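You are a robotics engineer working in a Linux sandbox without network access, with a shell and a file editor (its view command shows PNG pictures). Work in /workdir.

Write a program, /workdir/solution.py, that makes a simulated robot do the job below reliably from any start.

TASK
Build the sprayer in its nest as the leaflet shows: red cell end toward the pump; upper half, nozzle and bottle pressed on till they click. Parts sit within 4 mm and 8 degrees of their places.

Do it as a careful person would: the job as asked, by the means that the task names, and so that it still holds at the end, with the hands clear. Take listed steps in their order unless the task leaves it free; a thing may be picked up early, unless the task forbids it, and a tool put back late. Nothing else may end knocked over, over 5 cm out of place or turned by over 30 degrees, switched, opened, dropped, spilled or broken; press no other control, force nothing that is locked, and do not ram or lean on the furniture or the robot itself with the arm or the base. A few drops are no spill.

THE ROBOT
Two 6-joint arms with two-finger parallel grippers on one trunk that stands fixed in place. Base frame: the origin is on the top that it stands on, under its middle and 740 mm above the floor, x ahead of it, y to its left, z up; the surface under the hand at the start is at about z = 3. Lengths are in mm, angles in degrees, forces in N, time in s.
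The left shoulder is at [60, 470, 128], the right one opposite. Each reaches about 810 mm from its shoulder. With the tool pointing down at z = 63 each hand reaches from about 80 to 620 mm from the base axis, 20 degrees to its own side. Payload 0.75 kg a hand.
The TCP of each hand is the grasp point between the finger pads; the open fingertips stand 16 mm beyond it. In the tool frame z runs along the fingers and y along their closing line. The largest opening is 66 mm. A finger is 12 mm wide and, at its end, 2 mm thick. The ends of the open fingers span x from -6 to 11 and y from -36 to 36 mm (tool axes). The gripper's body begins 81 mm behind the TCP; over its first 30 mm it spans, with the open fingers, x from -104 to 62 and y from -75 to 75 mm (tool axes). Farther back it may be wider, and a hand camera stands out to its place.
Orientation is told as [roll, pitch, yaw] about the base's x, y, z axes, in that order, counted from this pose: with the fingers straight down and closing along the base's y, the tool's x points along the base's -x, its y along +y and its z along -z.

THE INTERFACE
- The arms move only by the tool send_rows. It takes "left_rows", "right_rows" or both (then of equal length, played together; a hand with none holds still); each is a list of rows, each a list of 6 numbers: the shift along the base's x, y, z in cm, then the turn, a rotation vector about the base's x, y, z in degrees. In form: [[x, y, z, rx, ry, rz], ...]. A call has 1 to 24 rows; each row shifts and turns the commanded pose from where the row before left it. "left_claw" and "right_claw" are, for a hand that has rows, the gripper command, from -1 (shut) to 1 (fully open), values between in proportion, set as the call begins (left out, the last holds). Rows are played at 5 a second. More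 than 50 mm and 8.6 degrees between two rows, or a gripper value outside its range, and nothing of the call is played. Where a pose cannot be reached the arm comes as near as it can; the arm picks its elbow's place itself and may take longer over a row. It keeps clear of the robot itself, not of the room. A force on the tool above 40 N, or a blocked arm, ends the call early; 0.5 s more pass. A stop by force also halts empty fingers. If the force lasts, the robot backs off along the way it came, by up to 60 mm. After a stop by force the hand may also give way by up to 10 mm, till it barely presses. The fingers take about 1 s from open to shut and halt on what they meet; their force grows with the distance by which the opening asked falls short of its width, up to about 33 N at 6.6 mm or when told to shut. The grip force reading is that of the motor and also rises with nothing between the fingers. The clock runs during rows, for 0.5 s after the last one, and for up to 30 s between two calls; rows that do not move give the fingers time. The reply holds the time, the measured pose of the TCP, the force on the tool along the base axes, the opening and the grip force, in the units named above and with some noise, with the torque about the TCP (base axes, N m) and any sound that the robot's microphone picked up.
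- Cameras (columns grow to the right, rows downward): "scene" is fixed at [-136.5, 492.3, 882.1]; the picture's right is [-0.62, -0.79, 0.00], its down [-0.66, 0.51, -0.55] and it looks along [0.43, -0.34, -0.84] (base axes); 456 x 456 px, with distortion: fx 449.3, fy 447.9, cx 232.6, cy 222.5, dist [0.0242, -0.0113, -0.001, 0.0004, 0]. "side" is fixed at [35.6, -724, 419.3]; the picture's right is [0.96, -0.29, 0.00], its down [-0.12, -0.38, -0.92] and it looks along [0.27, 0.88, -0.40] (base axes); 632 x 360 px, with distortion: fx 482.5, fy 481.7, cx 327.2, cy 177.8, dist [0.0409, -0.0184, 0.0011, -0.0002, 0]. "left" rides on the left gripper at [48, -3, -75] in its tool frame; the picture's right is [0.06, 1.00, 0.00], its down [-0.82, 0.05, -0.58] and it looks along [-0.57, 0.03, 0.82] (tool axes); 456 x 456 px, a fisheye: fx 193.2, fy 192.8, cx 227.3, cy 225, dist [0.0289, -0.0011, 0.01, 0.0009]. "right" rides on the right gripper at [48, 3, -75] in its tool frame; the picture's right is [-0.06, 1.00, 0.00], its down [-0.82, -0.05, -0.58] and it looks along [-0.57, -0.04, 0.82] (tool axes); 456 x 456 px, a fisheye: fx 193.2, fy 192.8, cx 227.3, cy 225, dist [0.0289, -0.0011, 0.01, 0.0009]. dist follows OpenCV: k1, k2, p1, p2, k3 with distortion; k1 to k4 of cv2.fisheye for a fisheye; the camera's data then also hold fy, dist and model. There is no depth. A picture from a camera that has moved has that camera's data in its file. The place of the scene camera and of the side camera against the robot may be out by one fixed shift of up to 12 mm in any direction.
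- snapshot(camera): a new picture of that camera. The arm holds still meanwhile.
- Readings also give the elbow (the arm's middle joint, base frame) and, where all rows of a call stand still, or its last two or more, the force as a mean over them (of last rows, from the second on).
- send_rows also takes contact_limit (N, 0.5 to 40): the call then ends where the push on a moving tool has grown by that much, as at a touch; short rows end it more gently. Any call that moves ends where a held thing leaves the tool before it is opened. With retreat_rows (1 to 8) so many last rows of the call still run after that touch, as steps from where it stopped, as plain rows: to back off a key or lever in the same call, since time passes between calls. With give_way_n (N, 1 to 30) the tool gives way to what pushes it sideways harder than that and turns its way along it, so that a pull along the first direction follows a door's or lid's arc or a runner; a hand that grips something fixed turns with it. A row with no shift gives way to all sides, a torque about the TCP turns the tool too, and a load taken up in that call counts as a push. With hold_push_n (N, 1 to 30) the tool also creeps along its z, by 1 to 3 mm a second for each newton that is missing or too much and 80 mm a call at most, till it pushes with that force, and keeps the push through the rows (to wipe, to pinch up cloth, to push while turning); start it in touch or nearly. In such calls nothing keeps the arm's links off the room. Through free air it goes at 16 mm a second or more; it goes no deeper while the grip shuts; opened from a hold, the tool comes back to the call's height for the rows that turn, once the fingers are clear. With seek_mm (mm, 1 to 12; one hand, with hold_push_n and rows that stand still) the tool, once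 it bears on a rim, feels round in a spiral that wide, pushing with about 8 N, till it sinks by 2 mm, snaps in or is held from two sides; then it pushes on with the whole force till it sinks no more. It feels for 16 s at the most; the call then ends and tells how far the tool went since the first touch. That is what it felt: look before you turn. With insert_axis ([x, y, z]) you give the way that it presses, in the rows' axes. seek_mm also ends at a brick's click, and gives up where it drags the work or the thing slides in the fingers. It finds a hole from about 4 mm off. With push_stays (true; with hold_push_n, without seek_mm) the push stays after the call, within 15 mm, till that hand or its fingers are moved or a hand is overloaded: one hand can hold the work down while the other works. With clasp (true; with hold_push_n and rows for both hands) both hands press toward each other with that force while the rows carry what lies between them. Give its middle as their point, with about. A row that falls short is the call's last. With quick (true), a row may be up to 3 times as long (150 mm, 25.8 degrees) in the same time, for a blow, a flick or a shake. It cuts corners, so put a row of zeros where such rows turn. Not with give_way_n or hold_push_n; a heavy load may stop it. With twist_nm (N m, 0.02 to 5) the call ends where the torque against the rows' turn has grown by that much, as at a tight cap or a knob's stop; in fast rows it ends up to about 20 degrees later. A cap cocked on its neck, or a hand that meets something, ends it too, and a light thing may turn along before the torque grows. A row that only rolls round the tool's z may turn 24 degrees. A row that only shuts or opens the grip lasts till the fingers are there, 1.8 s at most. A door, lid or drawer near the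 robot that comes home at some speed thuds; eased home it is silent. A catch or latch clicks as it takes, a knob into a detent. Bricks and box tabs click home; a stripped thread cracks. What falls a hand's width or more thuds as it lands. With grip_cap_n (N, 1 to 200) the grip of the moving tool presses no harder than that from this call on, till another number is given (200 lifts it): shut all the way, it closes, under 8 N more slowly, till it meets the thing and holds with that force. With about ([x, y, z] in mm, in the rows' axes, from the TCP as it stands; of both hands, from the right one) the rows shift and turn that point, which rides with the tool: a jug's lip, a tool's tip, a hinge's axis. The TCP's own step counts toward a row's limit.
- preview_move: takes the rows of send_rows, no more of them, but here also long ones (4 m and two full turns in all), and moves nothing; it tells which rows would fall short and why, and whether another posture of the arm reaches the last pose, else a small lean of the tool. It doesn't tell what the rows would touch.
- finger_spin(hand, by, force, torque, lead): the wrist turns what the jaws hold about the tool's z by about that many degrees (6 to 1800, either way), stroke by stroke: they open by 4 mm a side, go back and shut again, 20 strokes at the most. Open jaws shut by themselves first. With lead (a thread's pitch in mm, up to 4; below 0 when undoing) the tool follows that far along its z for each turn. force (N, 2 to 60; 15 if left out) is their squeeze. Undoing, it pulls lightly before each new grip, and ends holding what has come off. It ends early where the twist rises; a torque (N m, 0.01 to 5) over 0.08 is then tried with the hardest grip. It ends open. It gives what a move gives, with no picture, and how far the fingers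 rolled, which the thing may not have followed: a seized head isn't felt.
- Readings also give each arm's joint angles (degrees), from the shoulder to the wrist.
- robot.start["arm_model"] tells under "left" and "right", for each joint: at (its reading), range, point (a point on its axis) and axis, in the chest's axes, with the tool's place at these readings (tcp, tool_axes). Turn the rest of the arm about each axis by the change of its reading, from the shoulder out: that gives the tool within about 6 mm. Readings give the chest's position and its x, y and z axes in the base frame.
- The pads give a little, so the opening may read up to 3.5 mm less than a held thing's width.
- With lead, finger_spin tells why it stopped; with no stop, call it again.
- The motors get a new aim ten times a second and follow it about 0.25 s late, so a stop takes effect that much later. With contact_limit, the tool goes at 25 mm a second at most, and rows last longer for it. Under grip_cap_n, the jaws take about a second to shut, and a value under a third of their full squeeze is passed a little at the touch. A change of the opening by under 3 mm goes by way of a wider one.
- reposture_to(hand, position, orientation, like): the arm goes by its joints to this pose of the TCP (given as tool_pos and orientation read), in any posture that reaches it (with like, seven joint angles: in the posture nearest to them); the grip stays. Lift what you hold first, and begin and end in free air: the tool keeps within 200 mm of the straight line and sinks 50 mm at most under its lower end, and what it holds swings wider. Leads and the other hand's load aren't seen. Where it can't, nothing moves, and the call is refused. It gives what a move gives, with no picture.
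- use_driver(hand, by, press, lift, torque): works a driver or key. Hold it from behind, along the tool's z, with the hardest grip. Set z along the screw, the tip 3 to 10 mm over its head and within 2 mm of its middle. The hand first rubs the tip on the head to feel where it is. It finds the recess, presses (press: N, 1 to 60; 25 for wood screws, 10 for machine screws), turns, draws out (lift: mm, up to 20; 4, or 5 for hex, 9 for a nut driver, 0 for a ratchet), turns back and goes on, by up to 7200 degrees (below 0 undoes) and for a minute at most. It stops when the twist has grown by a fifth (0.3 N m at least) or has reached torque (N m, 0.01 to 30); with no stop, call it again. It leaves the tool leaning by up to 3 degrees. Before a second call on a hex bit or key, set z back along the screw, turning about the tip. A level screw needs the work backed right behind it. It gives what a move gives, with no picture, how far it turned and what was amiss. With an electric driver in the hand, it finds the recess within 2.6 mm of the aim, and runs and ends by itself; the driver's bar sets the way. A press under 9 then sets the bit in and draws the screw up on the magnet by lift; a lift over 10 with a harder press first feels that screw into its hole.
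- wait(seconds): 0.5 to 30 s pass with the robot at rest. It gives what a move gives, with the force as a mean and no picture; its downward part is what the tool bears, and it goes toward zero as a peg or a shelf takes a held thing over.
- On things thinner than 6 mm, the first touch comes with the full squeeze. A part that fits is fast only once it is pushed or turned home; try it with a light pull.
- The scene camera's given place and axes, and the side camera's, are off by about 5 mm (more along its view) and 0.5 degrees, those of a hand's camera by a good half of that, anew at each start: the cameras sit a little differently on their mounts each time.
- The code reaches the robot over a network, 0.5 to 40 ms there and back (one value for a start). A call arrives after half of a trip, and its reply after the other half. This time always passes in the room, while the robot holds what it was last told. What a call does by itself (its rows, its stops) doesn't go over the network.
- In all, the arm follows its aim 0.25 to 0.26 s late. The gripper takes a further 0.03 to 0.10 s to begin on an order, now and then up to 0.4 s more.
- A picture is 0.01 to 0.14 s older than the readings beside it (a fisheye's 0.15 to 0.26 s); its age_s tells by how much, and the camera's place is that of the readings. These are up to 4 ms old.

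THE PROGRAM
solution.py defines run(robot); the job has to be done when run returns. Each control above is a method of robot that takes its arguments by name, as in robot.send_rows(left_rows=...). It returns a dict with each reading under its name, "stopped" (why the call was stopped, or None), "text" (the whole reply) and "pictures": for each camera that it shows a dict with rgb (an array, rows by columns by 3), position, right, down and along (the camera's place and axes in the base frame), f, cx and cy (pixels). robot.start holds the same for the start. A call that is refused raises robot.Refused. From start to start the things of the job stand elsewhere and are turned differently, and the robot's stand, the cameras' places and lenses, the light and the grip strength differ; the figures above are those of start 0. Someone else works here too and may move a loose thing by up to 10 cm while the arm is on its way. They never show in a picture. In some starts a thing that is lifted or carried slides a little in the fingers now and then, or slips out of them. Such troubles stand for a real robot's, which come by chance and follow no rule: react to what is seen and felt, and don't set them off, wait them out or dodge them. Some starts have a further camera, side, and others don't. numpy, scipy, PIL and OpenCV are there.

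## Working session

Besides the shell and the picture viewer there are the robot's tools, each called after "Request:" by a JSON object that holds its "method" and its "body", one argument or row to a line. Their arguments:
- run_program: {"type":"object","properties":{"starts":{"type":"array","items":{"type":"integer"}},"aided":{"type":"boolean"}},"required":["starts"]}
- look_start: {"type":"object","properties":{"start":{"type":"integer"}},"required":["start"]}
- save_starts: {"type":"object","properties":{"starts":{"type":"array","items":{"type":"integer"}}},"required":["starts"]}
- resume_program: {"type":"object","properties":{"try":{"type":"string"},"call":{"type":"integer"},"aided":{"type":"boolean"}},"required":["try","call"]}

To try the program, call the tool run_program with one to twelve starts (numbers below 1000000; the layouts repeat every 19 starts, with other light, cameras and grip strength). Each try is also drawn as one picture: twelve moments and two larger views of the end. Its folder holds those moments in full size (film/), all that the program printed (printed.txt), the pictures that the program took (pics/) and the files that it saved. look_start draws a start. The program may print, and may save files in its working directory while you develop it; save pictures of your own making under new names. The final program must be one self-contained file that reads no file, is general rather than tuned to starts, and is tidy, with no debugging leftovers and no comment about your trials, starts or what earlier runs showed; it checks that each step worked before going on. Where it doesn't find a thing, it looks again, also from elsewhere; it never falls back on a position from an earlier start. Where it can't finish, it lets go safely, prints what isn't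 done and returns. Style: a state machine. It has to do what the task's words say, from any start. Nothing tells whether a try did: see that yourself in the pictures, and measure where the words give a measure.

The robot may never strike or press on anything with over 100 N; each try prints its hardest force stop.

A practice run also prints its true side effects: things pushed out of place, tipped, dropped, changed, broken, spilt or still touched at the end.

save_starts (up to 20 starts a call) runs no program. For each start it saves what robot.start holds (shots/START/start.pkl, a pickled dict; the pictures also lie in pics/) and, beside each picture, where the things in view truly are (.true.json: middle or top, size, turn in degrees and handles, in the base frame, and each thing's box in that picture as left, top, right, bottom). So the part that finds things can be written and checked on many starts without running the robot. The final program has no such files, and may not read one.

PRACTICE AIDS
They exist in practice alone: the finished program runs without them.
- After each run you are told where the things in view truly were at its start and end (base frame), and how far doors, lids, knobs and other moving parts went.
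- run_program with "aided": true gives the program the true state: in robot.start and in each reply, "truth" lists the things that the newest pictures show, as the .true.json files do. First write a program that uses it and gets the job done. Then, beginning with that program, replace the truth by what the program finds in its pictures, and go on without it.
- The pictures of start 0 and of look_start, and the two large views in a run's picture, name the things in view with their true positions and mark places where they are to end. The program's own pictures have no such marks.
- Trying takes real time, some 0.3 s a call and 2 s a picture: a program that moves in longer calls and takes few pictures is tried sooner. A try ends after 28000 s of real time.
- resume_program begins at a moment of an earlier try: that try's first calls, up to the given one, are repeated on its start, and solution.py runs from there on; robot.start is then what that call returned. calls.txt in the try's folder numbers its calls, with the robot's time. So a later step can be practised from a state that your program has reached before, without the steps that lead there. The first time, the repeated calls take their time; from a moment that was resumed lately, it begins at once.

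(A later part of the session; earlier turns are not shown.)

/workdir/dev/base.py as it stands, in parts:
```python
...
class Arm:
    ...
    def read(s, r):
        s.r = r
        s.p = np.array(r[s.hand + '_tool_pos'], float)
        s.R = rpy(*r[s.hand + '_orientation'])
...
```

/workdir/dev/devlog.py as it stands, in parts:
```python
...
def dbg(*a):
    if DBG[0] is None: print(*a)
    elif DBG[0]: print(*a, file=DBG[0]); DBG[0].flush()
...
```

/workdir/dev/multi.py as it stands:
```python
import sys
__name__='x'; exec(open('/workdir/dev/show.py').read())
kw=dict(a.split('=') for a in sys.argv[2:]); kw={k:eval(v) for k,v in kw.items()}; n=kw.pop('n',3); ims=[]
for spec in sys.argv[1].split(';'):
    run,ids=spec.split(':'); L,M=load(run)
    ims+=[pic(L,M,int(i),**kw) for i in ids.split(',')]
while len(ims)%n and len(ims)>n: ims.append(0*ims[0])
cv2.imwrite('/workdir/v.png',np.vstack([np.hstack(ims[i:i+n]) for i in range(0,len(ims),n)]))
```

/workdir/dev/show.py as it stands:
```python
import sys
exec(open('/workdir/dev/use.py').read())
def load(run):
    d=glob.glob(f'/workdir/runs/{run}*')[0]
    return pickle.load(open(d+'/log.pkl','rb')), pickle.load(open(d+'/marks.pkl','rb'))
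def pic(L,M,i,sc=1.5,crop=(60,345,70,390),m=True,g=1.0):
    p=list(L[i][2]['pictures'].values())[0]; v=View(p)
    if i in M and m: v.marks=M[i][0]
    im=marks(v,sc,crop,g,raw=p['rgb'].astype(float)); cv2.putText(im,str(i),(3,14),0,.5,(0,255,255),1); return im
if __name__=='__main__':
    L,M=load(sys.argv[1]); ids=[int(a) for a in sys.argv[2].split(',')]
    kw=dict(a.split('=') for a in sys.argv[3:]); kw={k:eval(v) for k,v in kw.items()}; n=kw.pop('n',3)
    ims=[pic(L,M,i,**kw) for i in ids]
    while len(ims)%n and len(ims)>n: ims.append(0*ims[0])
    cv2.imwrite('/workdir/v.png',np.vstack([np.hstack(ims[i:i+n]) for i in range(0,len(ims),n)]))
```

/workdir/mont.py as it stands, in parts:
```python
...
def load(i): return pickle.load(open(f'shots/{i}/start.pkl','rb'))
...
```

```bash
cd /workdir && for r in runs/054_* runs/051_*; do echo -n "$r: "; awk '/STATE push bottle/{p=1} /STATE release bottle/{p=0} p' $r/dbg.txt | grep "look" | head -3 | sed 's/.*lower half \([0-9.\/]*\).*/\1/' | tr '\n' ' '; awk '/STATE push bottle/{p=1} /STATE release bottle/{p=0} p' $r/dbg.txt | grep -c "offset bottle"; done; python dev/multi.py "054_start90:482,512,514,516" sc=1.7 n=4 "crop=(0,345,20,436)"
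```

```text
runs/054_start101: 0.69/0.32 0.63/0.23 0.57/0.24 1
runs/054_start102: 0.71/0.30 0.57/0.25 0.64/0.23 1
runs/054_start104: 0.79/0.40 0.72/0.20 0.55/0.19 1
runs/054_start106: 0.60/0.46 0.70/0.40 0.65/0.37 1
runs/054_start90: 0.55/0.48 0.45/0.40 0.57/0.36 10
runs/054_start91: 0.67/0.49 0.68/0.40 0.63/0.37 1
runs/054_start92: 0.68/0.43 0.64/0.38 0.70/0.35 1
runs/054_start93: 0.64/0.45 0.64/0.39 0.23/0.35 1
runs/054_start94: 0.67/0.48 0.58/0.26 0.53/0.24 1
runs/054_start95: 0.64/0.46 0.53/0.39 0.64/0.37 1
runs/054_start96: 0.66/0.50 0.59/0.29 0.55/0.25 1
runs/054_start98: 0.67/0.29 0.53/0.24 0.54/0.24 1
runs/051_start74: 0.59/0.43 0.66/0.41 0.42/0.37 1
runs/051_start79: 0.72/0.35 0.67/0.27 0.67/0.25 1
runs/051_start80: 0.74/0.46 0.67/0.39 0.41/0.37 1
runs/051_start81: 0.55/0.44 0.64/0.38 0.62/0.36 1
runs/051_start82: 0.76/0.35 0.67/0.27 0.53/0.25 1
runs/051_start83: 0
runs/051_start84: 0.66/0.47 0.50/0.26 0.62/0.24 1
runs/051_start85: 0.65/0.40 0.76/0.36 0.70/0.34 1
runs/051_start86: 0.59/0.49 0.45/0.25 0.47/0.24 1
runs/051_start87: 0.54/0.45 0.53/0.38 0.46/0.35 1
runs/051_start88: 0.63/0.45 0.57/0.40 0.75/0.35 1
runs/051_start89: 0.68/0.45 0.48/0.23 0.43/0.24 1
```

View /workdir/v.png

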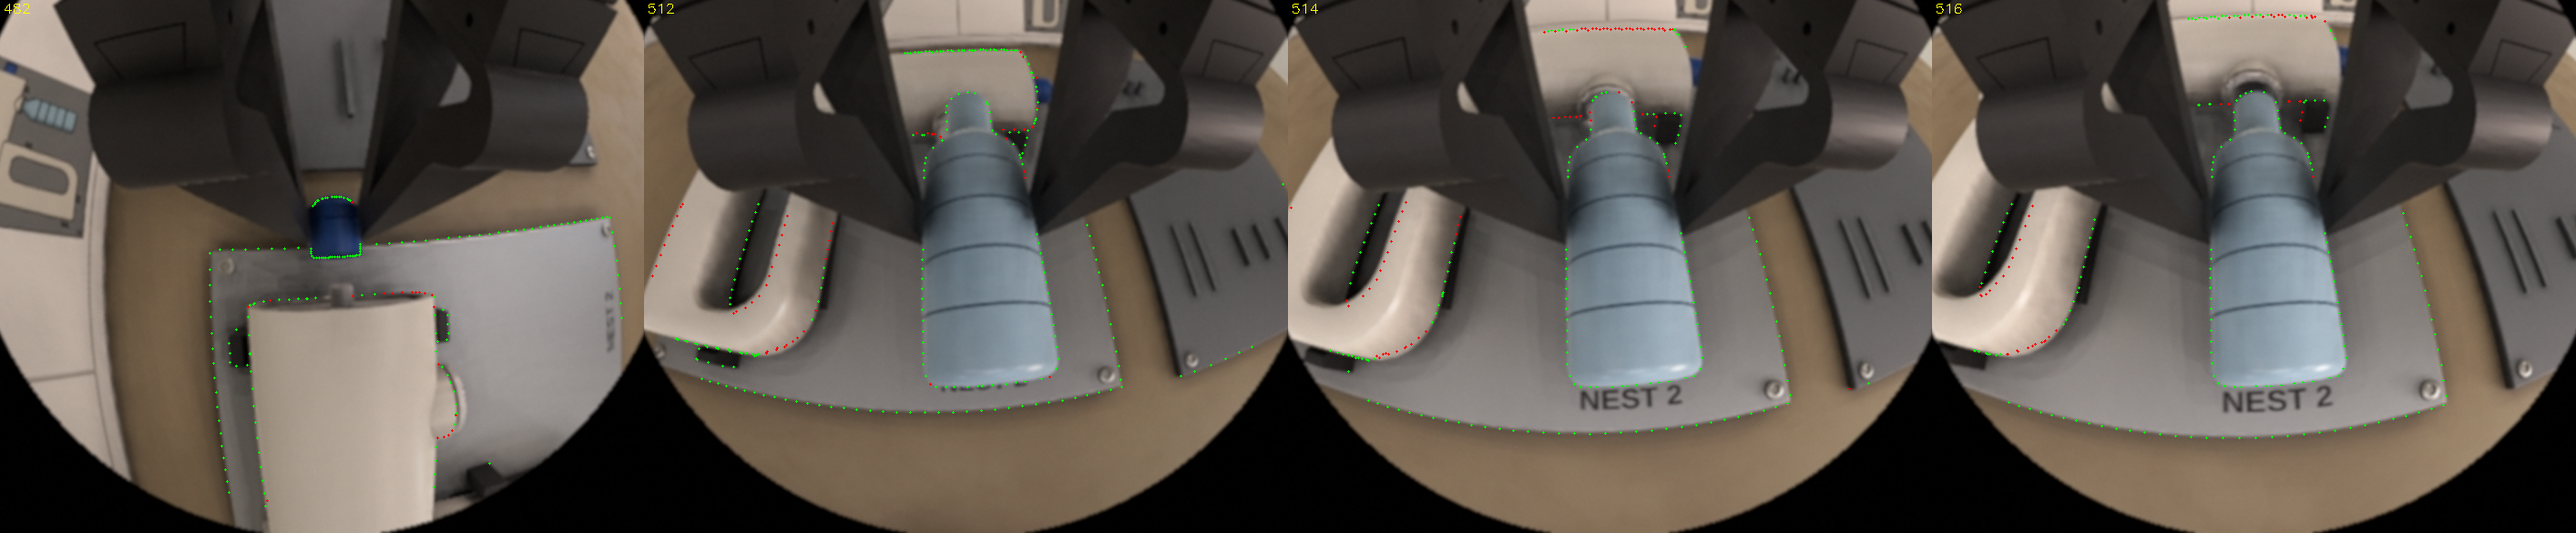

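```bash
cd /workdir && cat > dev/pushes2.py <<'E'
import pickle,re,glob,sys,numpy as np,math
np.set_printoptions(precision=1,suppress=True,linewidth=200)
for name,tn,ref in (('bottle','sprayer bottle',(-13,-57.9)),('nozzle','spray nozzle',(59,-108))):
  A=[]
  for d in sorted(sum([glob.glob('/workdir/runs/'+p) for p in sys.argv[1:]],[])):
    L=pickle.load(open(d+'/log.pkl','rb')); lines=open(d+'/dbg.txt').read().split('\n'); call=0; st=''
    for i,l in enumerate(lines):
        if l.startswith('STATE'): st=l
        m=re.match(r'   offset %s \[(.*?)\] T \[(.*?)\]'%name,l)
        m2=re.match(r'   look (\d+)',l)
        if m2: call=int(m2[1])
        if m and 'push' in st:
            off=np.array(m[1].split(),float); c=np.array(m[2].split(','),float)
            h={t['name']:t for t in L[call][2].get('truth',[])}.get('lower housing half')
            if not h: continue
            a=math.radians(h['yaw']+90); R=np.array([[math.cos(a),-math.sin(a)],[math.sin(a),math.cos(a)]])
            rel=R.T@(c[:2]-h['centre'][:2])-ref
            j=i+1
            while lines[j].startswith('   push') : j+=1
            ok='snap' in lines[j]
            k=1 if name=='bottle' else 0
            A.append((rel[k]-off[k],c[2]-27.5-off[2],ok,off[k],off[2]))
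            if not ok: print(d[-12:],name,'est',off[:3],'true',rel,c[2],len(lines[i+1:j]),lines[j-1])
            if not ok and '054_start90' in d: break
  A=np.array(A); print(name,len(A),'ok',A[:,2].mean().round(2),'err side',A[:,0].mean().round(2),A[:,0].std().round(2),'err z',A[:,1].mean().round(2),A[:,1].std().round(2))
E
python dev/pushes2.py "049_*" "05[014]_*"; for s in 98 102 104; do grep -B7 -A8 "did not close on the nozzle" runs/054_start$s/dbg.txt | cut -c1-140; done
```

```text
/049_start66 bottle est [-18.8  -2.   -0.7] true [-20.1  -2.5] 26.0 7    push [-15.2   0.8  -0.4  -0.    0.7   0.8] [-2.6  0.2 -3. ]
/049_start66 bottle est [-18.6  -0.7   0.1] true [-20.   -2.1] 27.0 19    push [-16.3   3.6  -0.8  -0.    1.2   3.2] [-10.  -10.    3.9]
/054_start90 bottle est [-23.3   0.1   0.6] true [-23.   -1.1] 27.0 1    push [-15.6  -1.6   0.   -0.    0.   -0.2] [-2.3 -5.5  1.8]
bottle 47 ok 0.94 err side -1.02 1.15 err z -0.44 0.45
/050_start74 nozzle est [  0.6 -18.8   0.3] true [  1. -16.] 30.0 13    push [ 6.4  8.1  1.1  0.1 -0.  -0.7] [-4.5 -8.8  1.3]
/050_start74 nozzle est [  0.6 -19.    0.5] true [-18.1 -29. ] 30.0 12    push [ 1.7  9.3 -0.8  0.  -0.  -0.1] [-5.7 -6.2  0.1]
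/050_start74 nozzle est [  0.6 -19.1   0.7] true [-21.6 -30.6] 30.0 11    push [-0.9  9.1  0.5 -0.1  0.   0.1] [-6.1 -5.2  0.6]
/050_start74 nozzle est [  0.1 -18.5   0.1] true [-22.6 -30.5] 30.0 11    push [ 0.6  8.9 -0.1  0.   0.  -0.2] [-5.7 -5.   0.6]
/050_start74 nozzle est [  0.2 -19.3   0.5] true [-21.7 -31.6] 30.0 11    push [-0.1  9.6 -0.6 -0.  -0.  -0.1] [-5.6 -5.4  0.2]
/050_start74 nozzle est [  0.2 -18.8   0.9] true [-21.6 -30.6] 30.0 11    push [ 0.8  9.2  1.5  0.  -0.   0.1] [-4.2 -4.6  0.7]
/050_start74 nozzle est [ -0.2 -18.7  -0.3] true [-23.8 -32.3] 29.0 10    push [-0.2  8.3  0.2 -0.  -0.   0.1] [-6.1 -6.  -0.3]
/050_start74 nozzle est [  0.  -19.6  -0.1] true [-22.8 -32.5] 30.0 11    push [ 0.1  9.3 -0.3  0.1  0.  -0.3] [-5.8 -5.9  0.1]
/050_start74 nozzle est [ -0.7 -19.3   0.3] true [-23.8 -32.3] 30.0 11    push [-0.9  9.1  0.2  0.1  0.   0.3] [-5.9 -6.1 -0.4]
/050_start74 nozzle est [ -0.3 -18.5   0.1] true [-23.7 -31.3] 30.0 11    push [ 0.1  8.2 -0.3  0.1 -0.  -0.2] [-5.9 -6.1 -0.4]
/050_start74 nozzle est [ -0.  -19.1   0.3] true [-23.8 -32.3] 30.0 11    push [-0.4  8.7  1.   0.2  0.  -0.1] [-5.8 -5.8  0.2]
/050_start74 nozzle est [  0.4 -19.2   0.8] true [-22.8 -32.5] 30.0 11    push [ 0.   9.3 -0.3 -0.   0.   0.1] [-5.8 -5.9 -0.4]
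/050_start74 nozzle est [  0.6 -18.5   0.8] true [-22.7 -31.5] 31.0 10    push [-0.2  8.1  0.2  0.1  0.  -0.2] [-4.3 -4.1  1.2]
/050_start74 nozzle est [ -0.4 -19.2  -0.1] true [-23.8 -32.3] 31.0 11    push [-0.7  9.6 -0.2  0.   0.  -0. ] [-6.  -5.1  0.1]
/050_start74 nozzle est [ -0.  -19.7   0. ] true [-26.3 -32.9] 31.0 11    push [ 0.3  9.3  0.6 -0.  -0.  -0.1] [-4.  -3.6  0.8]
/050_start74 nozzle est [ -0.7 -18.5   0.7] true [-26.2 -31.9] 30.0 11    push [ 0.3  9.5  0.2 -0.1 -0.  -0. ] [-5.6 -5.5  0.4]
/050_start74 nozzle est [  0.3 -18.6   1. ] true [-26.2 -31.9] 31.0 11    push [ 0.6  8.7 -0.2 -0.1  0.  -0.1] [-5.6 -5.3  0.1]
/050_start74 nozzle est [ -0.4 -18.8   1. ] true [-26.2 -31.9] 30.0 12    push [-0.3  8.9 -0.9  0.   0.  -0. ] [-5.2 -4.9  0.5]
/050_start74 nozzle est [ -0.1 -18.7   0.5] true [-26.2 -31.9] 30.0 11    push [-0.5  8.6 -1.  -0.1 -0.  -0.1] [-5.8 -5.4  0.1]
/050_start74 nozzle est [  0.9 -19.1   1. ] true [-25.2 -32.1] 31.0 11    push [ 1.4  8.2  0.7 -0.  -0.  -0. ] [-5.4 -5.1  0.3]
/050_start74 nozzle est [  0.4 -19.1   0.5] true [-26.2 -31.9] 30.0 11    push [-1.5  8.4 -0.2  0.1  0.   0.1] [-5.2 -5.   0.4]
/050_start74 nozzle est [  0.4 -19.2  -0.6] true [-25.2 -32.1] 29.0 11    push [-0.3  9.3 -0.5 -0.  -0.   0. ] [-5.5 -5.4  0.4]
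/050_start74 nozzle est [  0.3 -18.4   0.6] true [-25.2 -32.1] 30.0 11    push [-0.5  8.8  0.8  0.1 -0.  -0.2] [-3.2 -3.1  1.4]
/050_start74 nozzle est [  0.2 -19.2   1. ] true [-26.2 -31.9] 31.0 11    push [ 0.5  8.2  0.4 -0.   0.  -0.2] [-5.5 -5.1  1. ]
/054_start96 nozzle est [ -0.2 -19.2  -0. ] true [  1.8 -16.1] 30.0 7    push [-0.5 -2.5 -1.  -0.3  0.   0.2] [ -8.3 -10.9   2.2]
nozzle 69 ok 0.64 err side -7.43 11.91 err z 2.11 0.98
STATE fetch nozzle call 584
   plan nozzle 7.5 right [ 0 -1  0] 7 lean 17 roll 20.0
   look 588 r nest 0.98/0.27 nozzle 0.96/1.00
   look 590 r nest 1.00/0.16 nozzle 0.94/1.00
   settle 2 [-0.2 -0.6 -0.3 -0.1 -0.3  0.1]
   settle 0 [ 0.8  0.7  0.5 -0.2 -0.   0.2]
   gripped nozzle 19.3 [ 0.9 -4.2 -0.1  1.  -0.4  0. ]
SETBACK the fingers did not close on the nozzle
STATE recover nozzle call 595
STATE choose nozzle call 599
STATE fetch nozzle call 599
   plan nozzle 5.3 right [ 0 -1  0] 7 lean 26 roll 0.0
   look 601 r nest 0.98/0.26 nozzle 0.98/1.00
   look 603 r nest 1.00/0.15 nozzle 1.00/1.00
   settle 0 [ 0.4 -0.1 -0.2 -0.2  0.3 -0.1]
   settle 2 [ 0.9 -0.6  0.3 -0.1 -0.6 -0.2]
STATE fetch nozzle call 329
   plan nozzle 7.9 right [ 0 -1  0] 7 lean 17 roll 20.0
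   look 333 r nest 1.00/0.24 nozzle 1.00/1.00
   look 335 r nest 1.00/0.14 nozzle 1.00/1.00
   settle 0 [-0.4  1.1  0.   0.2  0.3  0.2]
   settle 0 [-0.8  0.  -0.7  0.   0.1  0.4]
   gripped nozzle 19.4 [-0.1 -4.2  1.3  1.  -0.3 -0. ]
SETBACK the fingers did not close on the nozzle
STATE recover nozzle call 338
STATE choose nozzle call 342
STATE fetch nozzle call 342
   plan nozzle 6.3 right [ 0 -1  0] 7 lean 26 roll 0.0
   look 344 r nest 1.00/0.26 nozzle 0.98/1.00
   look 346 r nest 1.00/0.14 nozzle 0.99/1.00
   settle 0 [ 0.  -0.1 -1.   0.3  0.3 -0.3]
   settle 0 [-1.1 -0.1 -0.3  0.1  0.2 -0.1]
STATE fetch nozzle call 441
   plan nozzle 8.8 right [ 0 -1  0] 7 lean 17 roll 20.0
   look 444 r nest 0.99/0.27 nozzle 0.99/1.00
   look 446 r nest 1.00/0.16 nozzle 0.98/1.00
   settle 2 [-0.3 -0.6  0.1  0.1 -0.2  0.1]
   settle 1 [0.4 0.5 0.5 0.6 0.  0.1]
   gripped nozzle 19.4 [ 1.1 -2.2 -0.4  0.6  0.4 -0.1]
SETBACK the fingers did not close on the nozzle
STATE recover nozzle call 452
STATE choose nozzle call 456
STATE fetch nozzle call 456
   plan nozzle 7.2 right [ 0 -1  0] 7 lean 26 roll 0.0
   look 458 r nest 0.99/0.26 nozzle 0.99/1.00
   look 460 r nest 1.00/0.15 nozzle 0.98/1.00
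   settle 2 [ 0.1 -0.8  0.1  0.2 -0.4  0.1]
   settle 2 [ 0.1 -0.2  0.2 -0.2 -0.4 -0.2]
```

```bash
cd /workdir && awk '/STATE fetch collar/{p=1} /STATE release collar/{p=0} p' runs/054_start96/dbg.txt | grep -v "guess\|plan " | cut -c1-140 | head -70; python dev/taps2.py "054*_*" "muzzle plate" 0
```

```text
STATE fetch collar call 191
   look 193 r nest 0.87/0.41 lower half 0.51/0.36 collar 0.98/1.00
   look 195 r nest 0.80/0.32 collar 0.96/1.00
   settle 0 [-0.7 -0.4 -1.9 -0.3  0.2 -0.2]
   settle 0 [-0.9 -0.2 -0.6 -0.3  0.3 -0.3]
   gripped collar 21.7 [-0.2  1.  -0.  -0.2  0.1  0.3]
   look 200 r nest 0.87/0.33 collar 0.93/0.60
STATE slot collar call 200
   widened lower half 0 [0.51 0.38] [0.74 0.39]
   look 202 r nest 0.95/0.35 lower half 0.74/0.39 collar 0.35/0.60
SETBACK the collar does not lie in the fingers as it should
STATE recover collar call 202
STATE slot collar call 204
   look 206 r nest 0.97/0.34 lower half 0.75/0.38 collar 0.42/0.60
SETBACK the collar does not lie in the fingers as it should
STATE recover collar call 206
STATE slot collar call 208
   look 210 r nest 0.96/0.34 lower half 0.65/0.39 collar 0.42/0.60
SETBACK the collar does not lie in the fingers as it should
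STATE recover collar call 210
STATE park collar call 212
   look 214 r nest 0.93/0.31 lower half 0.70/0.42 collar 0.72/0.60
   settle 0 [ 0.6  1.1  0.6  0.2 -0.  -0.1]
   touch 5.8 F 2.2 6.13 lag 1.1
STATE choose collar call 223
STATE fetch collar call 223
   widened collar 0 [0.11 1.  ] [0.64 1.  ]
   look 225 r nest 0.88/0.36 lower half 0.52/0.54 collar 0.64/1.00
   look 227 r nest 0.78/0.28 lower half 0.61/0.51 collar 0.61/1.00
   settle 0 [-1.1 -0.2 -0.9 -0.3 -0.4 -0.1]
   settle 3 [-0.1 -0.6 -0.6  0.4  0.  -0.1]
   gripped collar 21.4 [ 0.5  0.   0.5  0.1 -0.3  0. ]
   look 235 r nest 0.94/0.33 lower half 0.66/0.46 collar 0.86/0.59
STATE slot collar call 235
   look 237 r nest 0.96/0.33 lower half 0.73/0.39 collar 0.42/0.58
SETBACK the collar does not lie in the fingers as it should
STATE recover collar call 237
STATE slot collar call 239
   look 241 r nest 0.95/0.33 lower half 0.69/0.40 collar 0.42/0.59
SETBACK the collar does not lie in the fingers as it should
STATE recover collar call 241
STATE slot collar call 243
   look 245 r nest 0.98/0.33 lower half 0.70/0.37 collar 0.49/0.59
   look 248 r nest 0.99/0.31 lower half 0.63/0.38 collar 0.79/0.60
   settle 2 [ 0.   0.2  1.3  0.2 -0.4  0. ]
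   touch 3.4 F 1.6 9.47 lag 1.4
   look 257 r nest 0.98/0.32 lower half 0.71/0.39 collar 0.76/0.59
   settle 3 [ 0.   0.2  1.2  1.2  0.2 -0.2]
   touch 5.9 F -3.1 9.67 lag 0.9
   look 266 r nest 0.98/0.31 lower half 0.75/0.42 collar 0.59/0.57
   felt 0.25 2.35
   offset collar [ 0.7  0.3 -0.2 -0.  -0.5  0.4] T [316, -79, 28] -86 89 [10, 46]
54_start101 260 n0 felt   1.6 sunk  0.25 est [ 0.1  2.7  3.8  0.3 -1.   0.2] true [0.8 2.9] z30 tilt 90 
54_start101 270 n1 felt  1.73 sunk -0.13 est [ 0.   2.6  3.9  0.3 -0.5 -0.3] true [0.8 2.9] z30 tilt 90 
54_start101 281 n2 felt  2.19 sunk -0.46 est [ 0.  -2.7  4.7 -0.  -0.1 -0.1] true [ 0.7 -3. ] z30 tilt 90 
54_start101 295 n3 felt -0.07 sunk  2.25 est [-0.1  1.   2.5 -1.1 -0.4 -0. ] true [-0.2  1. ] z28 tilt 89 ACCEPT
54_start102 217 n0 felt -0.22 sunk  2.07 est [-1.1  0.4 -0.4 -0.1 -0.1  0.1] true [0.5 1. ] z28 tilt 90 ACCEPT
54_start104 302 n0 felt  2.54 sunk -0.69 est [-0.1 -2.1  2.9 -0.4 -0.7 -0.3] true [ 0.5 -3. ] z30 tilt 91 
54_start104 316 n1 felt  0.38 sunk  2.16 est [-0.4  0.2  0.9 -0.7 -0.3 -0. ] true [0.5 0. ] z28 tilt 90 ACCEPT
54_start106 253 n0 felt  1.96 sunk -0.11 est [-1.3  2.5  1.6  0.2 -0.3  0. ] true [0.8 2. ] z29 tilt 91 
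54_start106 268 n1 felt  0.33 sunk  1.62 est [-0.8 -1.  -0.  -0.4  0.7 -0.3] true [ 0.8 -1. ] z28 tilt 90 ACCEPT
054_start90 317 n0 felt -0.37 sunk  2.22 est [-0.   0.6  1.2  0.5  0.1 -0.2] true [2.5 1. ] z28 tilt 91 ACCEPT
054_start91 279 n0 felt  2.16 sunk -0.31 est [-0.5  3.3  2.9  0.8 -0.5  0.3] true [0.8 2. ] z29 tilt 92 
054_start91 297 n1 felt  0.36 sunk   1.8 est [-0.8  0.2  1.1 -0.3  0.4 -0.1] true [ 0.8 -0. ] z28 tilt 91 ACCEPT
054_start92 215 n0 felt  4.13 sunk -2.28 est [-0.1  2.3  4.   0.1 -0.8 -0.1] true [ 2.5 -1. ] z30 tilt 90 
054_start92 232 n1 felt  4.19 sunk -0.06 est [ 0.2 -0.6  4.6 -0.6 -1.7  0.1] true [ 0.7 -6. ] z30 tilt 89 
054_start92 250 n2 felt   4.2 sunk -0.01 est [ 0.2 -1.   4.8 -0.9 -1.6  0.2] true [ 0.7 -6. ] z30 tilt 88 
054_start92 267 n3 felt  3.98 sunk  0.22 est [ 0.2 -0.   4.5 -0.3 -1.2  0.3] true [ 0.7 -5. ] z30 tilt 89 
054_start92 285 n4 felt  4.15 sunk -0.17 est [ 0.1  0.6  4.5 -0.8 -1.7  0.1] true [ 0.7 -5. ] z30 tilt 88 
054_start92 317 n0 felt  3.27 sunk -1.42 est [ 0.   0.4  4.3 -0.2  0.4 -0.1] true [-0.3 -4. ] z30 tilt 89 
054_start92 330 n1 felt  3.05 sunk  0.23 est [-0.   2.3  4.4  0.5 -0.6  0.5] true [-0.3 -3. ] z30 tilt 90 
054_start92 344 n2 felt -1.84 sunk  4.89 est [ 2.4 -3.6 -0.7 -0.2 -0.5  0. ] true [  2.6 -10.1] z25 tilt 89 
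054_start92 358 n3 felt  3.35 sunk -5.19 est [ 0.1  1.6  4.6 -0.4 -0.  -0.2] true [-0.3 -4. ] z30 tilt 89 
054_start92 369 n4 felt -1.85 sunk   5.2 est [-0.4 -3.4 -0.7 -0.8  0.6 -0.3] true [-0.4 -9. ] z25 tilt 88 
054_start92 401 n0 felt  3.25 sunk  -1.4 est [-0.   1.8  4.6  0.3 -0.  -0.2] true [-0.3 -3. ] z30 tilt 89 
054_start92 416 n1 felt  3.53 sunk -0.29 est [ 0.1  0.6  4.8  0.3 -0.4  0.3] true [ 0.7 -5. ] z30 tilt 89 
054_start92 431 n2 felt   3.4 sunk  0.14 est [ 0.2 -1.2  4.7 -0.4 -0.3  0.9] true [ 0.7 -6. ] z30 tilt 88 
054_start92 446 n3 felt  3.29 sunk  0.11 est [ 0.2  0.3  4.3 -0.8 -0.6  0.3] true [ 0.7 -5. ] z30 tilt 88 
054_start92 462 n4 felt  3.44 sunk -0.16 est [ 0.1 -0.2  4.5 -0.4 -0.7  0. ] true [ 0.7 -6. ] z30 tilt 89 
054_start92 510 n0 felt  2.28 sunk -0.43 est [-0.1  0.1  4.4  0.1 -0.3 -0. ] true [-0.3 -3. ] z30 tilt 89 
054_start92 523 n1 felt  2.35 sunk -0.07 est [ 0.   0.5  4.2 -0.4  0.4 -0.3] true [-0.3 -3. ] z30 tilt 89 
054_start92 532 n2 felt  2.36 sunk -0.01 est [-0.  -0.6  4.   0.1  0.3 -0.1] true [-0.3 -4. ] z30 tilt 89 
054_start92 545 n3 felt  0.17 sunk  2.19 est [-0.3  1.5  1.7 -0.9 -0.  -0.5] true [-0.2 -0. ] z28 tilt 88 ACCEPT
054_start93 243 n0 felt  0.25 sunk   1.6 est [-0.2 -0.3  0.9  0.1  0.2 -0. ] true [ 1.5 -1. ] z28 tilt 90 ACCEPT
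054_start94 230 n0 felt  1.24 sunk  0.61 est [ 0.5 -0.2  3.   0.1 -0.2 -0.1] true [ 1.5 -1. ] z29 tilt 90 
054_start94 242 n1 felt   1.2 sunk  0.05 est [ 0.3  0.1  2.9 -0.3  0.5 -0.1] true [1.5 0. ] z29 tilt 90 
054_start94 256 n2 felt  0.32 sunk  0.87 est [-0.4  0.1  2.4  0.2  0.3  0.2] true [1.5 0. ] z28 tilt 90 ACCEPT
054_start95 204 n0 felt   2.4 sunk -0.55 est [ 0.6 -0.7  5.1 -0.1 -1.5  0.1] true [-0.3 -2. ] z31 tilt 88 
054_start95 218 n1 felt  0.99 sunk   1.4 est [ 0.4 -0.1  3.7 -0.7 -0.9 -0.2] true [-0.2 -1. ] z29 tilt 88 
054_start95 236 n2 felt  1.05 sunk -0.06 est [-0.3 -1.9  3.8 -0.2  0.4  0. ] true [-0.5 -1. ] z29 tilt 89 
054_start95 250 n3 felt  1.13 sunk -0.08 est [ 1.4  1.1  4.  -1.6  0.1 -0. ] true [0.5 0. ] z29 tilt 87 
054_start95 260 n4 felt  3.19 sunk -2.07 est [ 0.8 -0.9  5.9 -0.7  0.4 -0.1] true [-0.5 -2. ] z31 tilt 88 
054_start95 296 n0 felt  0.36 sunk  1.49 est [ 1.2 -0.9  4.1 -0.3  0.1  0.3] true [-0.5  0. ] z29 tilt 89 ACCEPT
054_start96 308 n0 felt  0.11 sunk  1.74 est [-0.5 -0.2  1.2 -0.3 -8.3 -0.4] true [2.5 0. ] z28 tilt 90 
054_start96 321 n1 felt  3.67 sunk -3.56 est [ 2.   2.6  4.7 -0.3 -0.2  0.2] true [2.5 3. ] z31 tilt 90 
054_start96 332 n2 felt   3.8 sunk -0.15 est [ 0.8 -2.1  5.   0.5 -0.5 -0.2] true [ 1.5 -2. ] z32 tilt 90 
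054_start96 346 n3 felt  1.56 sunk  2.26 est [ 0.3  0.3  2.7 -1.2  0.6  0. ] true [1.5 0. ] z29 tilt 89 ACCEPT
054_start98 258 n0 felt  0.56 sunk  1.29 est [ 2.2  2.8  7.6 -0.5 -1.9 -0.1] true [-0.2  2. ] z31 tilt 89 
054_start98 270 n1 felt  0.75 sunk  -0.2 est [ 1.   2.4  7.5 -0.2  0.6 -0. ] true [0.5 2. ] z31 tilt 89 
054_start98 283 n2 felt  0.95 sunk -0.21 est [ 1.4 -2.4  8.3 -0.7 -0.9  0.6] true [ 0.5 -2. ] z31 tilt 89 
054_start98 295 n3 felt  0.69 sunk  0.27 est [ 1.   2.4  7.7 -0.1 -0.7  0.1] true [-0.5  2. ] z31 tilt 89 
054_start98 306 n4 felt -0.87 sunk  1.49 est [ 2.5 -0.1  8.   0.1 -0.3 -0.2] true [-0.5 -1. ] z29 tilt 90 
054_start98 337 n0 felt  1.99 sunk -0.14 est [ 1.2  3.2  8.7 -0.4 -0.2  0.4] true [0.5 3. ] z31 tilt 89 
054_start98 349 n1 felt  2.12 sunk -0.13 est [ 2.1  2.3  8.7 -0.1 -0.3  0.7] true [0.5 2. ] z31 tilt 89 
054_start98 360 n2 felt  0.51 sunk  1.62 est [ 1.3 -1.8  7.4  0.3  1.3  0.3] true [-2.5 -1. ] z29 tilt 90 
054_start98 380 n3 felt  2.26 sunk -1.75 est [ 0.8  2.7  8.5  1.5  2.1 -0.7] true [-1.5  2. ] z31 tilt 90 
054_start98 389 n4 felt  0.53 sunk  1.72 est [ 1.2 -1.5  7.1 -0.1  0.   0.1] true [-1.5 -1. ] z29 tilt 89 
054_start98 421 n0 felt   2.3 sunk -0.45 est [0.6 4.  8.2 0.3 0.8 0. ] true [-0.5  4. ] z31 tilt 89 
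054_start98 433 n1 felt   0.6 sunk  1.69 est [ 1.5  0.3  6.8 -0.5 -0.5  0.3] true [-0.5  0. ] z29 tilt 89 ACCEPT
```

```bash
cd /workdir && wc -l src/* && cat src/a_*.py src/b_*.py
```

```text
  128 src/a_geom.py
   82 src/b_shapes.py
  266 src/c_vision.py
  239 src/d_arm.py
  113 src/e_parts.py
  447 src/f_cell.py
  539 src/g_job.py
 1814 total
import math

import cv2
import numpy as np
from scipy.spatial import ConvexHull
from scipy.spatial.transform import Rotation

RAD = math.pi / 180
DOWN = np.diag([-1.0, 1.0, -1.0, 1.0])


# ---------------------------------------------------------------- geometry (mm, degrees)

def frame(place=(0, 0, 0), turn=(0, 0, 0)):
    """A pose from a place and a rotation vector."""
    pose = np.eye(4)
    pose[:3, :3] = cv2.Rodrigues(np.asarray(turn, float) * RAD)[0]
    pose[:3, 3] = place
    return pose


def spin(x=0.0, y=0.0, z=0.0):
    return frame(turn=(x, y, z))


def inv(pose):
    back = np.eye(4)
    back[:3, :3] = pose[:3, :3].T
    back[:3, 3] = -pose[:3, :3].T @ pose[:3, 3]
    return back


def carry(pose, points):
    return np.asarray(points, float) @ pose[:3, :3].T + pose[:3, 3]


def gap(to, start):
    """Shift and rotation vector, in the base axes, that lead from one pose to another."""
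    turn = Rotation.from_matrix(to[:3, :3] @ start[:3, :3].T).as_rotvec() / RAD
    return np.r_[to[:3, 3] - start[:3, 3], turn]


def moved(pose, step):
    """The pose shifted and, given six numbers, also turned about itself, in the base axes."""
    new = pose.copy()
    new[:3, 3] += step[:3]
    if len(step) > 3:
        new[:3, :3] = frame(turn=step[3:])[:3, :3] @ pose[:3, :3]
    return new


def raised(pose, height):
    return moved(pose, (0, 0, height))


def norm(vectors):
    return np.linalg.norm(vectors, axis=-1)


def unit(vectors):
    return vectors / np.maximum(norm(vectors), 1e-9)[..., None]


def heading(pose):
    return math.atan2(pose[1, 0], pose[0, 0]) / RAD


def box(x0, x1, y0, y1, z0, z1):
    return np.array([[x, y, z] for x in (x0, x1) for y in (y0, y1) for z in (z0, z1)], float)


def lathe(axis, *rings, centre=(0, 0, 0)):
    """A round body about the x (0) or y (1) axis, from (station, radius) pairs."""
    angle = np.arange(24) * 15 * RAD
    points = np.vstack([np.c_[np.full(24, at), r * np.cos(angle), r * np.sin(angle)] for at, r in rings])
    return (points[:, [1, 0, 2]] if axis else points) + centre


class Shape:
    """A body made of convex solids, each with the tint that sets it off from its background."""

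    def __init__(self, *solids):
        self.solids, self.tints = solids, np.array([tint for tint, _ in solids])
        self.points = np.vstack([points for _, points in solids])
        planes, edges, first, count = [], [], [0], 0
        for number, (_, points) in enumerate(solids):
            hull = ConvexHull(points)
            _, kept, face = np.unique(hull.equations.round(5), axis=0, return_index=True, return_inverse=True)
            face = face.ravel() + first[-1]
            for i, (corners, beside) in enumerate(zip(hull.simplices + count, hull.neighbors)):
                edges += [(corners[k - 1], corners[k - 2], face[i], face[j], number)
                          for k, j in enumerate(beside) if face[i] < face[j]]
            planes.append(hull.equations[kept])
            first.append(first[-1] + len(kept))
            count += len(points)
        self.planes, self.edges, self.first = np.vstack(planes), np.array(edges), first[:-1]

    def outline(self, eye, spacing):
        """Points spread over the solids' outlines as seen from the eye, their outward directions and solids."""
        facing = self.planes[:, :3] @ eye + self.planes[:, 3] > 0
        edges = self.edges[(facing[self.edges[:, 2]] != facing[self.edges[:, 3]]) & (self.tints[self.edges[:, 4]] != '')]
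        a, b = self.points[edges[:, 0]], self.points[edges[:, 1]]
        length = norm(unit(b - eye) - unit(a - eye))
        reach = np.r_[0, np.cumsum(length)]
        along = np.arange(spacing / 2, reach[-1], spacing)
        i = np.searchsorted(reach, along) - 1
        share = (along - reach[i]) / length[i]
        points = a[i] + (b[i] - a[i]) * share[:, None]
        out = unit(np.cross(b[i] - a[i], points - eye))
        bulge = self.planes[edges[i, 2], :3] + self.planes[edges[i, 3], :3]
        return points, out * np.sign((out * bulge).sum(1))[:, None], edges[i, 4]

    def pierced(self, eye, points, margin=0.0):
        """Where the ray to each point enters each solid, as a share of its length; inf where it misses."""
        rate = (points - eye) @ self.planes[:, :3].T
        at = (margin - self.planes[:, 3] - self.planes[:, :3] @ eye) / np.where(np.abs(rate) < 1e-9, 1e-9, rate)
        enter = np.maximum.reduceat(np.where(rate <= -1e-9, at, 0), self.first, axis=1)
        leave = np.minimum.reduceat(np.where(rate > -1e-9, at, np.inf), self.first, axis=1)
        return np.where(enter < leave, enter, np.inf)

    def from_above(self, pose, count=90):
        """The outline of the body in this pose as it shows from straight above: points, outward directions, tints."""
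        eye = carry(inv(pose), pose[:3, 3] + [0, 0, 3000])
        points, out, solids = self.outline(eye, np.ptp(self.points, axis=0).max() / 3000 / 40)
        tints, depth = self.tints[solids], self.pierced(eye, points + out)
        shows = np.flatnonzero(~(((tints[:, None] == self.tints) & np.isfinite(depth)) | (depth < 1)).any(1))
        shows = shows[np.linspace(0, len(shows) - 1, min(count, len(shows))).astype(int)]
        return carry(pose, points[shows]), out[shows] @ pose[:3, :3].T, tints[shows]


# ---------------------------------------------------------------- shapes of the things, in their own frames

def finger_shape(opening):
    """Both fingers in the tool frame: a wedge at the end of each, and an envelope of the rest."""
    tip = [[-1.7, 0.1, 15.4], [7.7, 0.1, 15.4], [-1.7, 2.6, 15.4], [7.7, 2.6, 15.4],
           [-20, 5.2, -35], [15, 5.2, -35], [-20, 24.3, -35], [17.8, 24.3, -35]]
    root = [[-9, 7.5, 0], [10.6, 7.5, 0], [-21, 4, -33], [-32, 4, -70], [25, 4, -70], [-32, 42, -70], [25, 42, -70],
            [18, 28, -33]]
    return Shape(*[(tint, (np.array(points) + [0, opening / 2, 0]) * [1, side, 1]) for side in (-1, 1)
                   for tint, points in (('dark', tip), ('', root), ('', box(-30, 19, 22, 90, -80, -35)))])


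def slab(length, width, height, centre=(0, 0, 0)):
    """A grey plate; the skirt leaves out its lower edges, which lie in shade."""
    x, y = length / 2, width / 2
    return [('grey', box(-x, x, -y, y, 0, height) + centre), ('', box(-x - 2, x + 2, -y - 2, y + 2, 0, 1) + centre)]


def post(x, y, angle):
    """One of the nest's chamfered posts, by the middle of its inner face and the way that it stands off."""
    profile = [(0, 8), (7.1, 8), (7.1, 25.8), (3, 25.8), (0, 22.8)]
    return 'dark', carry(frame((x, y, 0), (0, 0, angle)), [[out, side, z] for out, z in profile for side in (-5.6, 5.6)])


def oval(angles, width, height, power):
    """Points (x, z) on a rounded oval."""
    wave = np.c_[np.cos(angles * RAD), np.sin(angles * RAD)]
    return np.sign(wave) * np.abs(wave) ** (2 / power) * [width, height]


def trough(outer, inner, y0, y1):
    """A thin wall between two (x, z) curves, drawn out along y, as convex strips."""
    return [np.array([[x, y, z] for x, z in np.r_[outer[i:i + 2], inner[i:i + 2]] for y in (y0, y1)])
            for i in range(len(outer) - 1)]


def housing(side, depth, power, profile, *extras):
    """A housing half, below (-1) or above (1) the parting plane: barrel along y, handle toward -x."""
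    angles = np.linspace(0, 180, 11)
    solids = trough(oval(angles, 31, depth, power), oval(angles, 28.5, depth - 2.5, power), -99.8, 99.8)
    angles = np.linspace(0, 180, 7)
    solids += [carry(frame((0, -58.2, 0), (0, 0, 90)), strip)
               for strip in trough(oval(angles, 14, 14, 2), oval(angles, 13, 13, 2), 26, 34.5)]
    outer = np.array([(-30, 88.8), (-85.5, 92.4), (-143.6, 96.4), (-149.4, 95), (-149.8, 31.4), (-145, 20.2),
                      (-136.4, 11.6), (-123.4, 8.1), (-75, 5.1), (-30, 2.2)])
    inner = np.array([(-30, 53), (-61.4, 56.4), (-121, 59.2), (-131.5, 55.5), (-135.2, 39.5), (-131.1, 30.4),
                      (-124, 24), (-110.8, 22), (-75, 20.4), (-30, 18.6)])
    across = unit(outer - inner)
    for i in range(len(outer) - 1):
        solids.append(np.array([[*point, z] for inset, z in profile for k in (i, i + 1)
                                for point in (outer[k] - inset * across[k], inner[k] + inset * across[k])]))
    solids.append(np.array([[x, y, z] for inset, z in profile for x in (-30, inset - 43) for y in (10, 70)]))
    for y, fillet in ((54, -6), (19.2, 7.4)):
        solids.append(np.array([[*point, z] for point in ((-43, y), (-43 - abs(fillet), y), (-43, y + fillet))
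                                for _, z in profile[:2]]))
    return Shape(*[('shell', solid * [1, 1, side]) for solid in solids + list(extras)])


def end_plate(half_thickness):
    rim = oval(np.arange(28) * 360 / 28, 28.1, 16.8, 2.46)
    return 'white', np.array([[x, y, z] for x, z in rim for y in (-half_thickness, half_thickness)])


NEST_AND_TRAY = Shape(*slab(220.4, 240.2, 8), *slab(269.1, 179.3, 6, (20, -245.6, 0)),
                      ('dark', box(-85.6, 8, 64.4, 88, 8, 13.4)), ('dark', box(-66.4, 7.7, 9.3, 15.9, 8, 13.4)),
                      post(90.6, 89.3, 0), post(90.4, -82.1, 0), post(25.8, -86.2, 180),
                      post(-5.9, 2.3, -90), post(-79.9, 98.2, 90), post(-93.2, 59.9, 180))
LOWER = housing(-1, 17.9, 2.5, [(-0.2, 0), (0.1, 1), (5, 13.5)], box(29, 32.6, -11.7, 79.6, 0, 3.4))
UPPER = housing(1, 18.9, 2.74, [(0.2, 0), (0.4, 10.7), (1.5, 12.6)])
CLOSED = Shape(*LOWER.solids, *[(tint, points + [0, 0, 0.8]) for tint, points in UPPER.solids])
CELL = Shape(('cell', lathe(0, (-24.3, 7), (24.3, 7))))
PUMP = Shape(('any', lathe(0, (-30, 11.4), (-29, 12.2), (1, 12.2))), ('white', lathe(0, (1, 12.5), (28.5, 12.5), (29.5, 11.5))),
             ('dark', lathe(0, (20, 12.6), (22, 12.6))))
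COLLAR = Shape(('white', lathe(0, (-11.3, 12.2), (11.3, 12.2))), ('white', lathe(0, (-11.3, 13.2), (-8.3, 13.2))),
               ('white', lathe(0, (8.3, 13.2), (11.3, 13.2))))
MUZZLE = Shape(end_plate(2.4), ('white', lathe(1, (-2.4, 3.9), (-9.7, 3.9), (-10.7, 2.9))))
PANEL = Shape(end_plate(3.0))
NOZZLE = Shape(('blue', lathe(1, (10, 8.45), (-6.7, 8.45), (-9.8, 5.6), (-10.1, 1.5))))
BOTTLE = Shape(('pale', lathe(0, (-54.5, 16), (-51, 18), (18.8, 18), (30.4, 9.4))),
               ('pale', lathe(0, (30.4, 9.4), (52.3, 9.4), (53.8, 8.2))))
```

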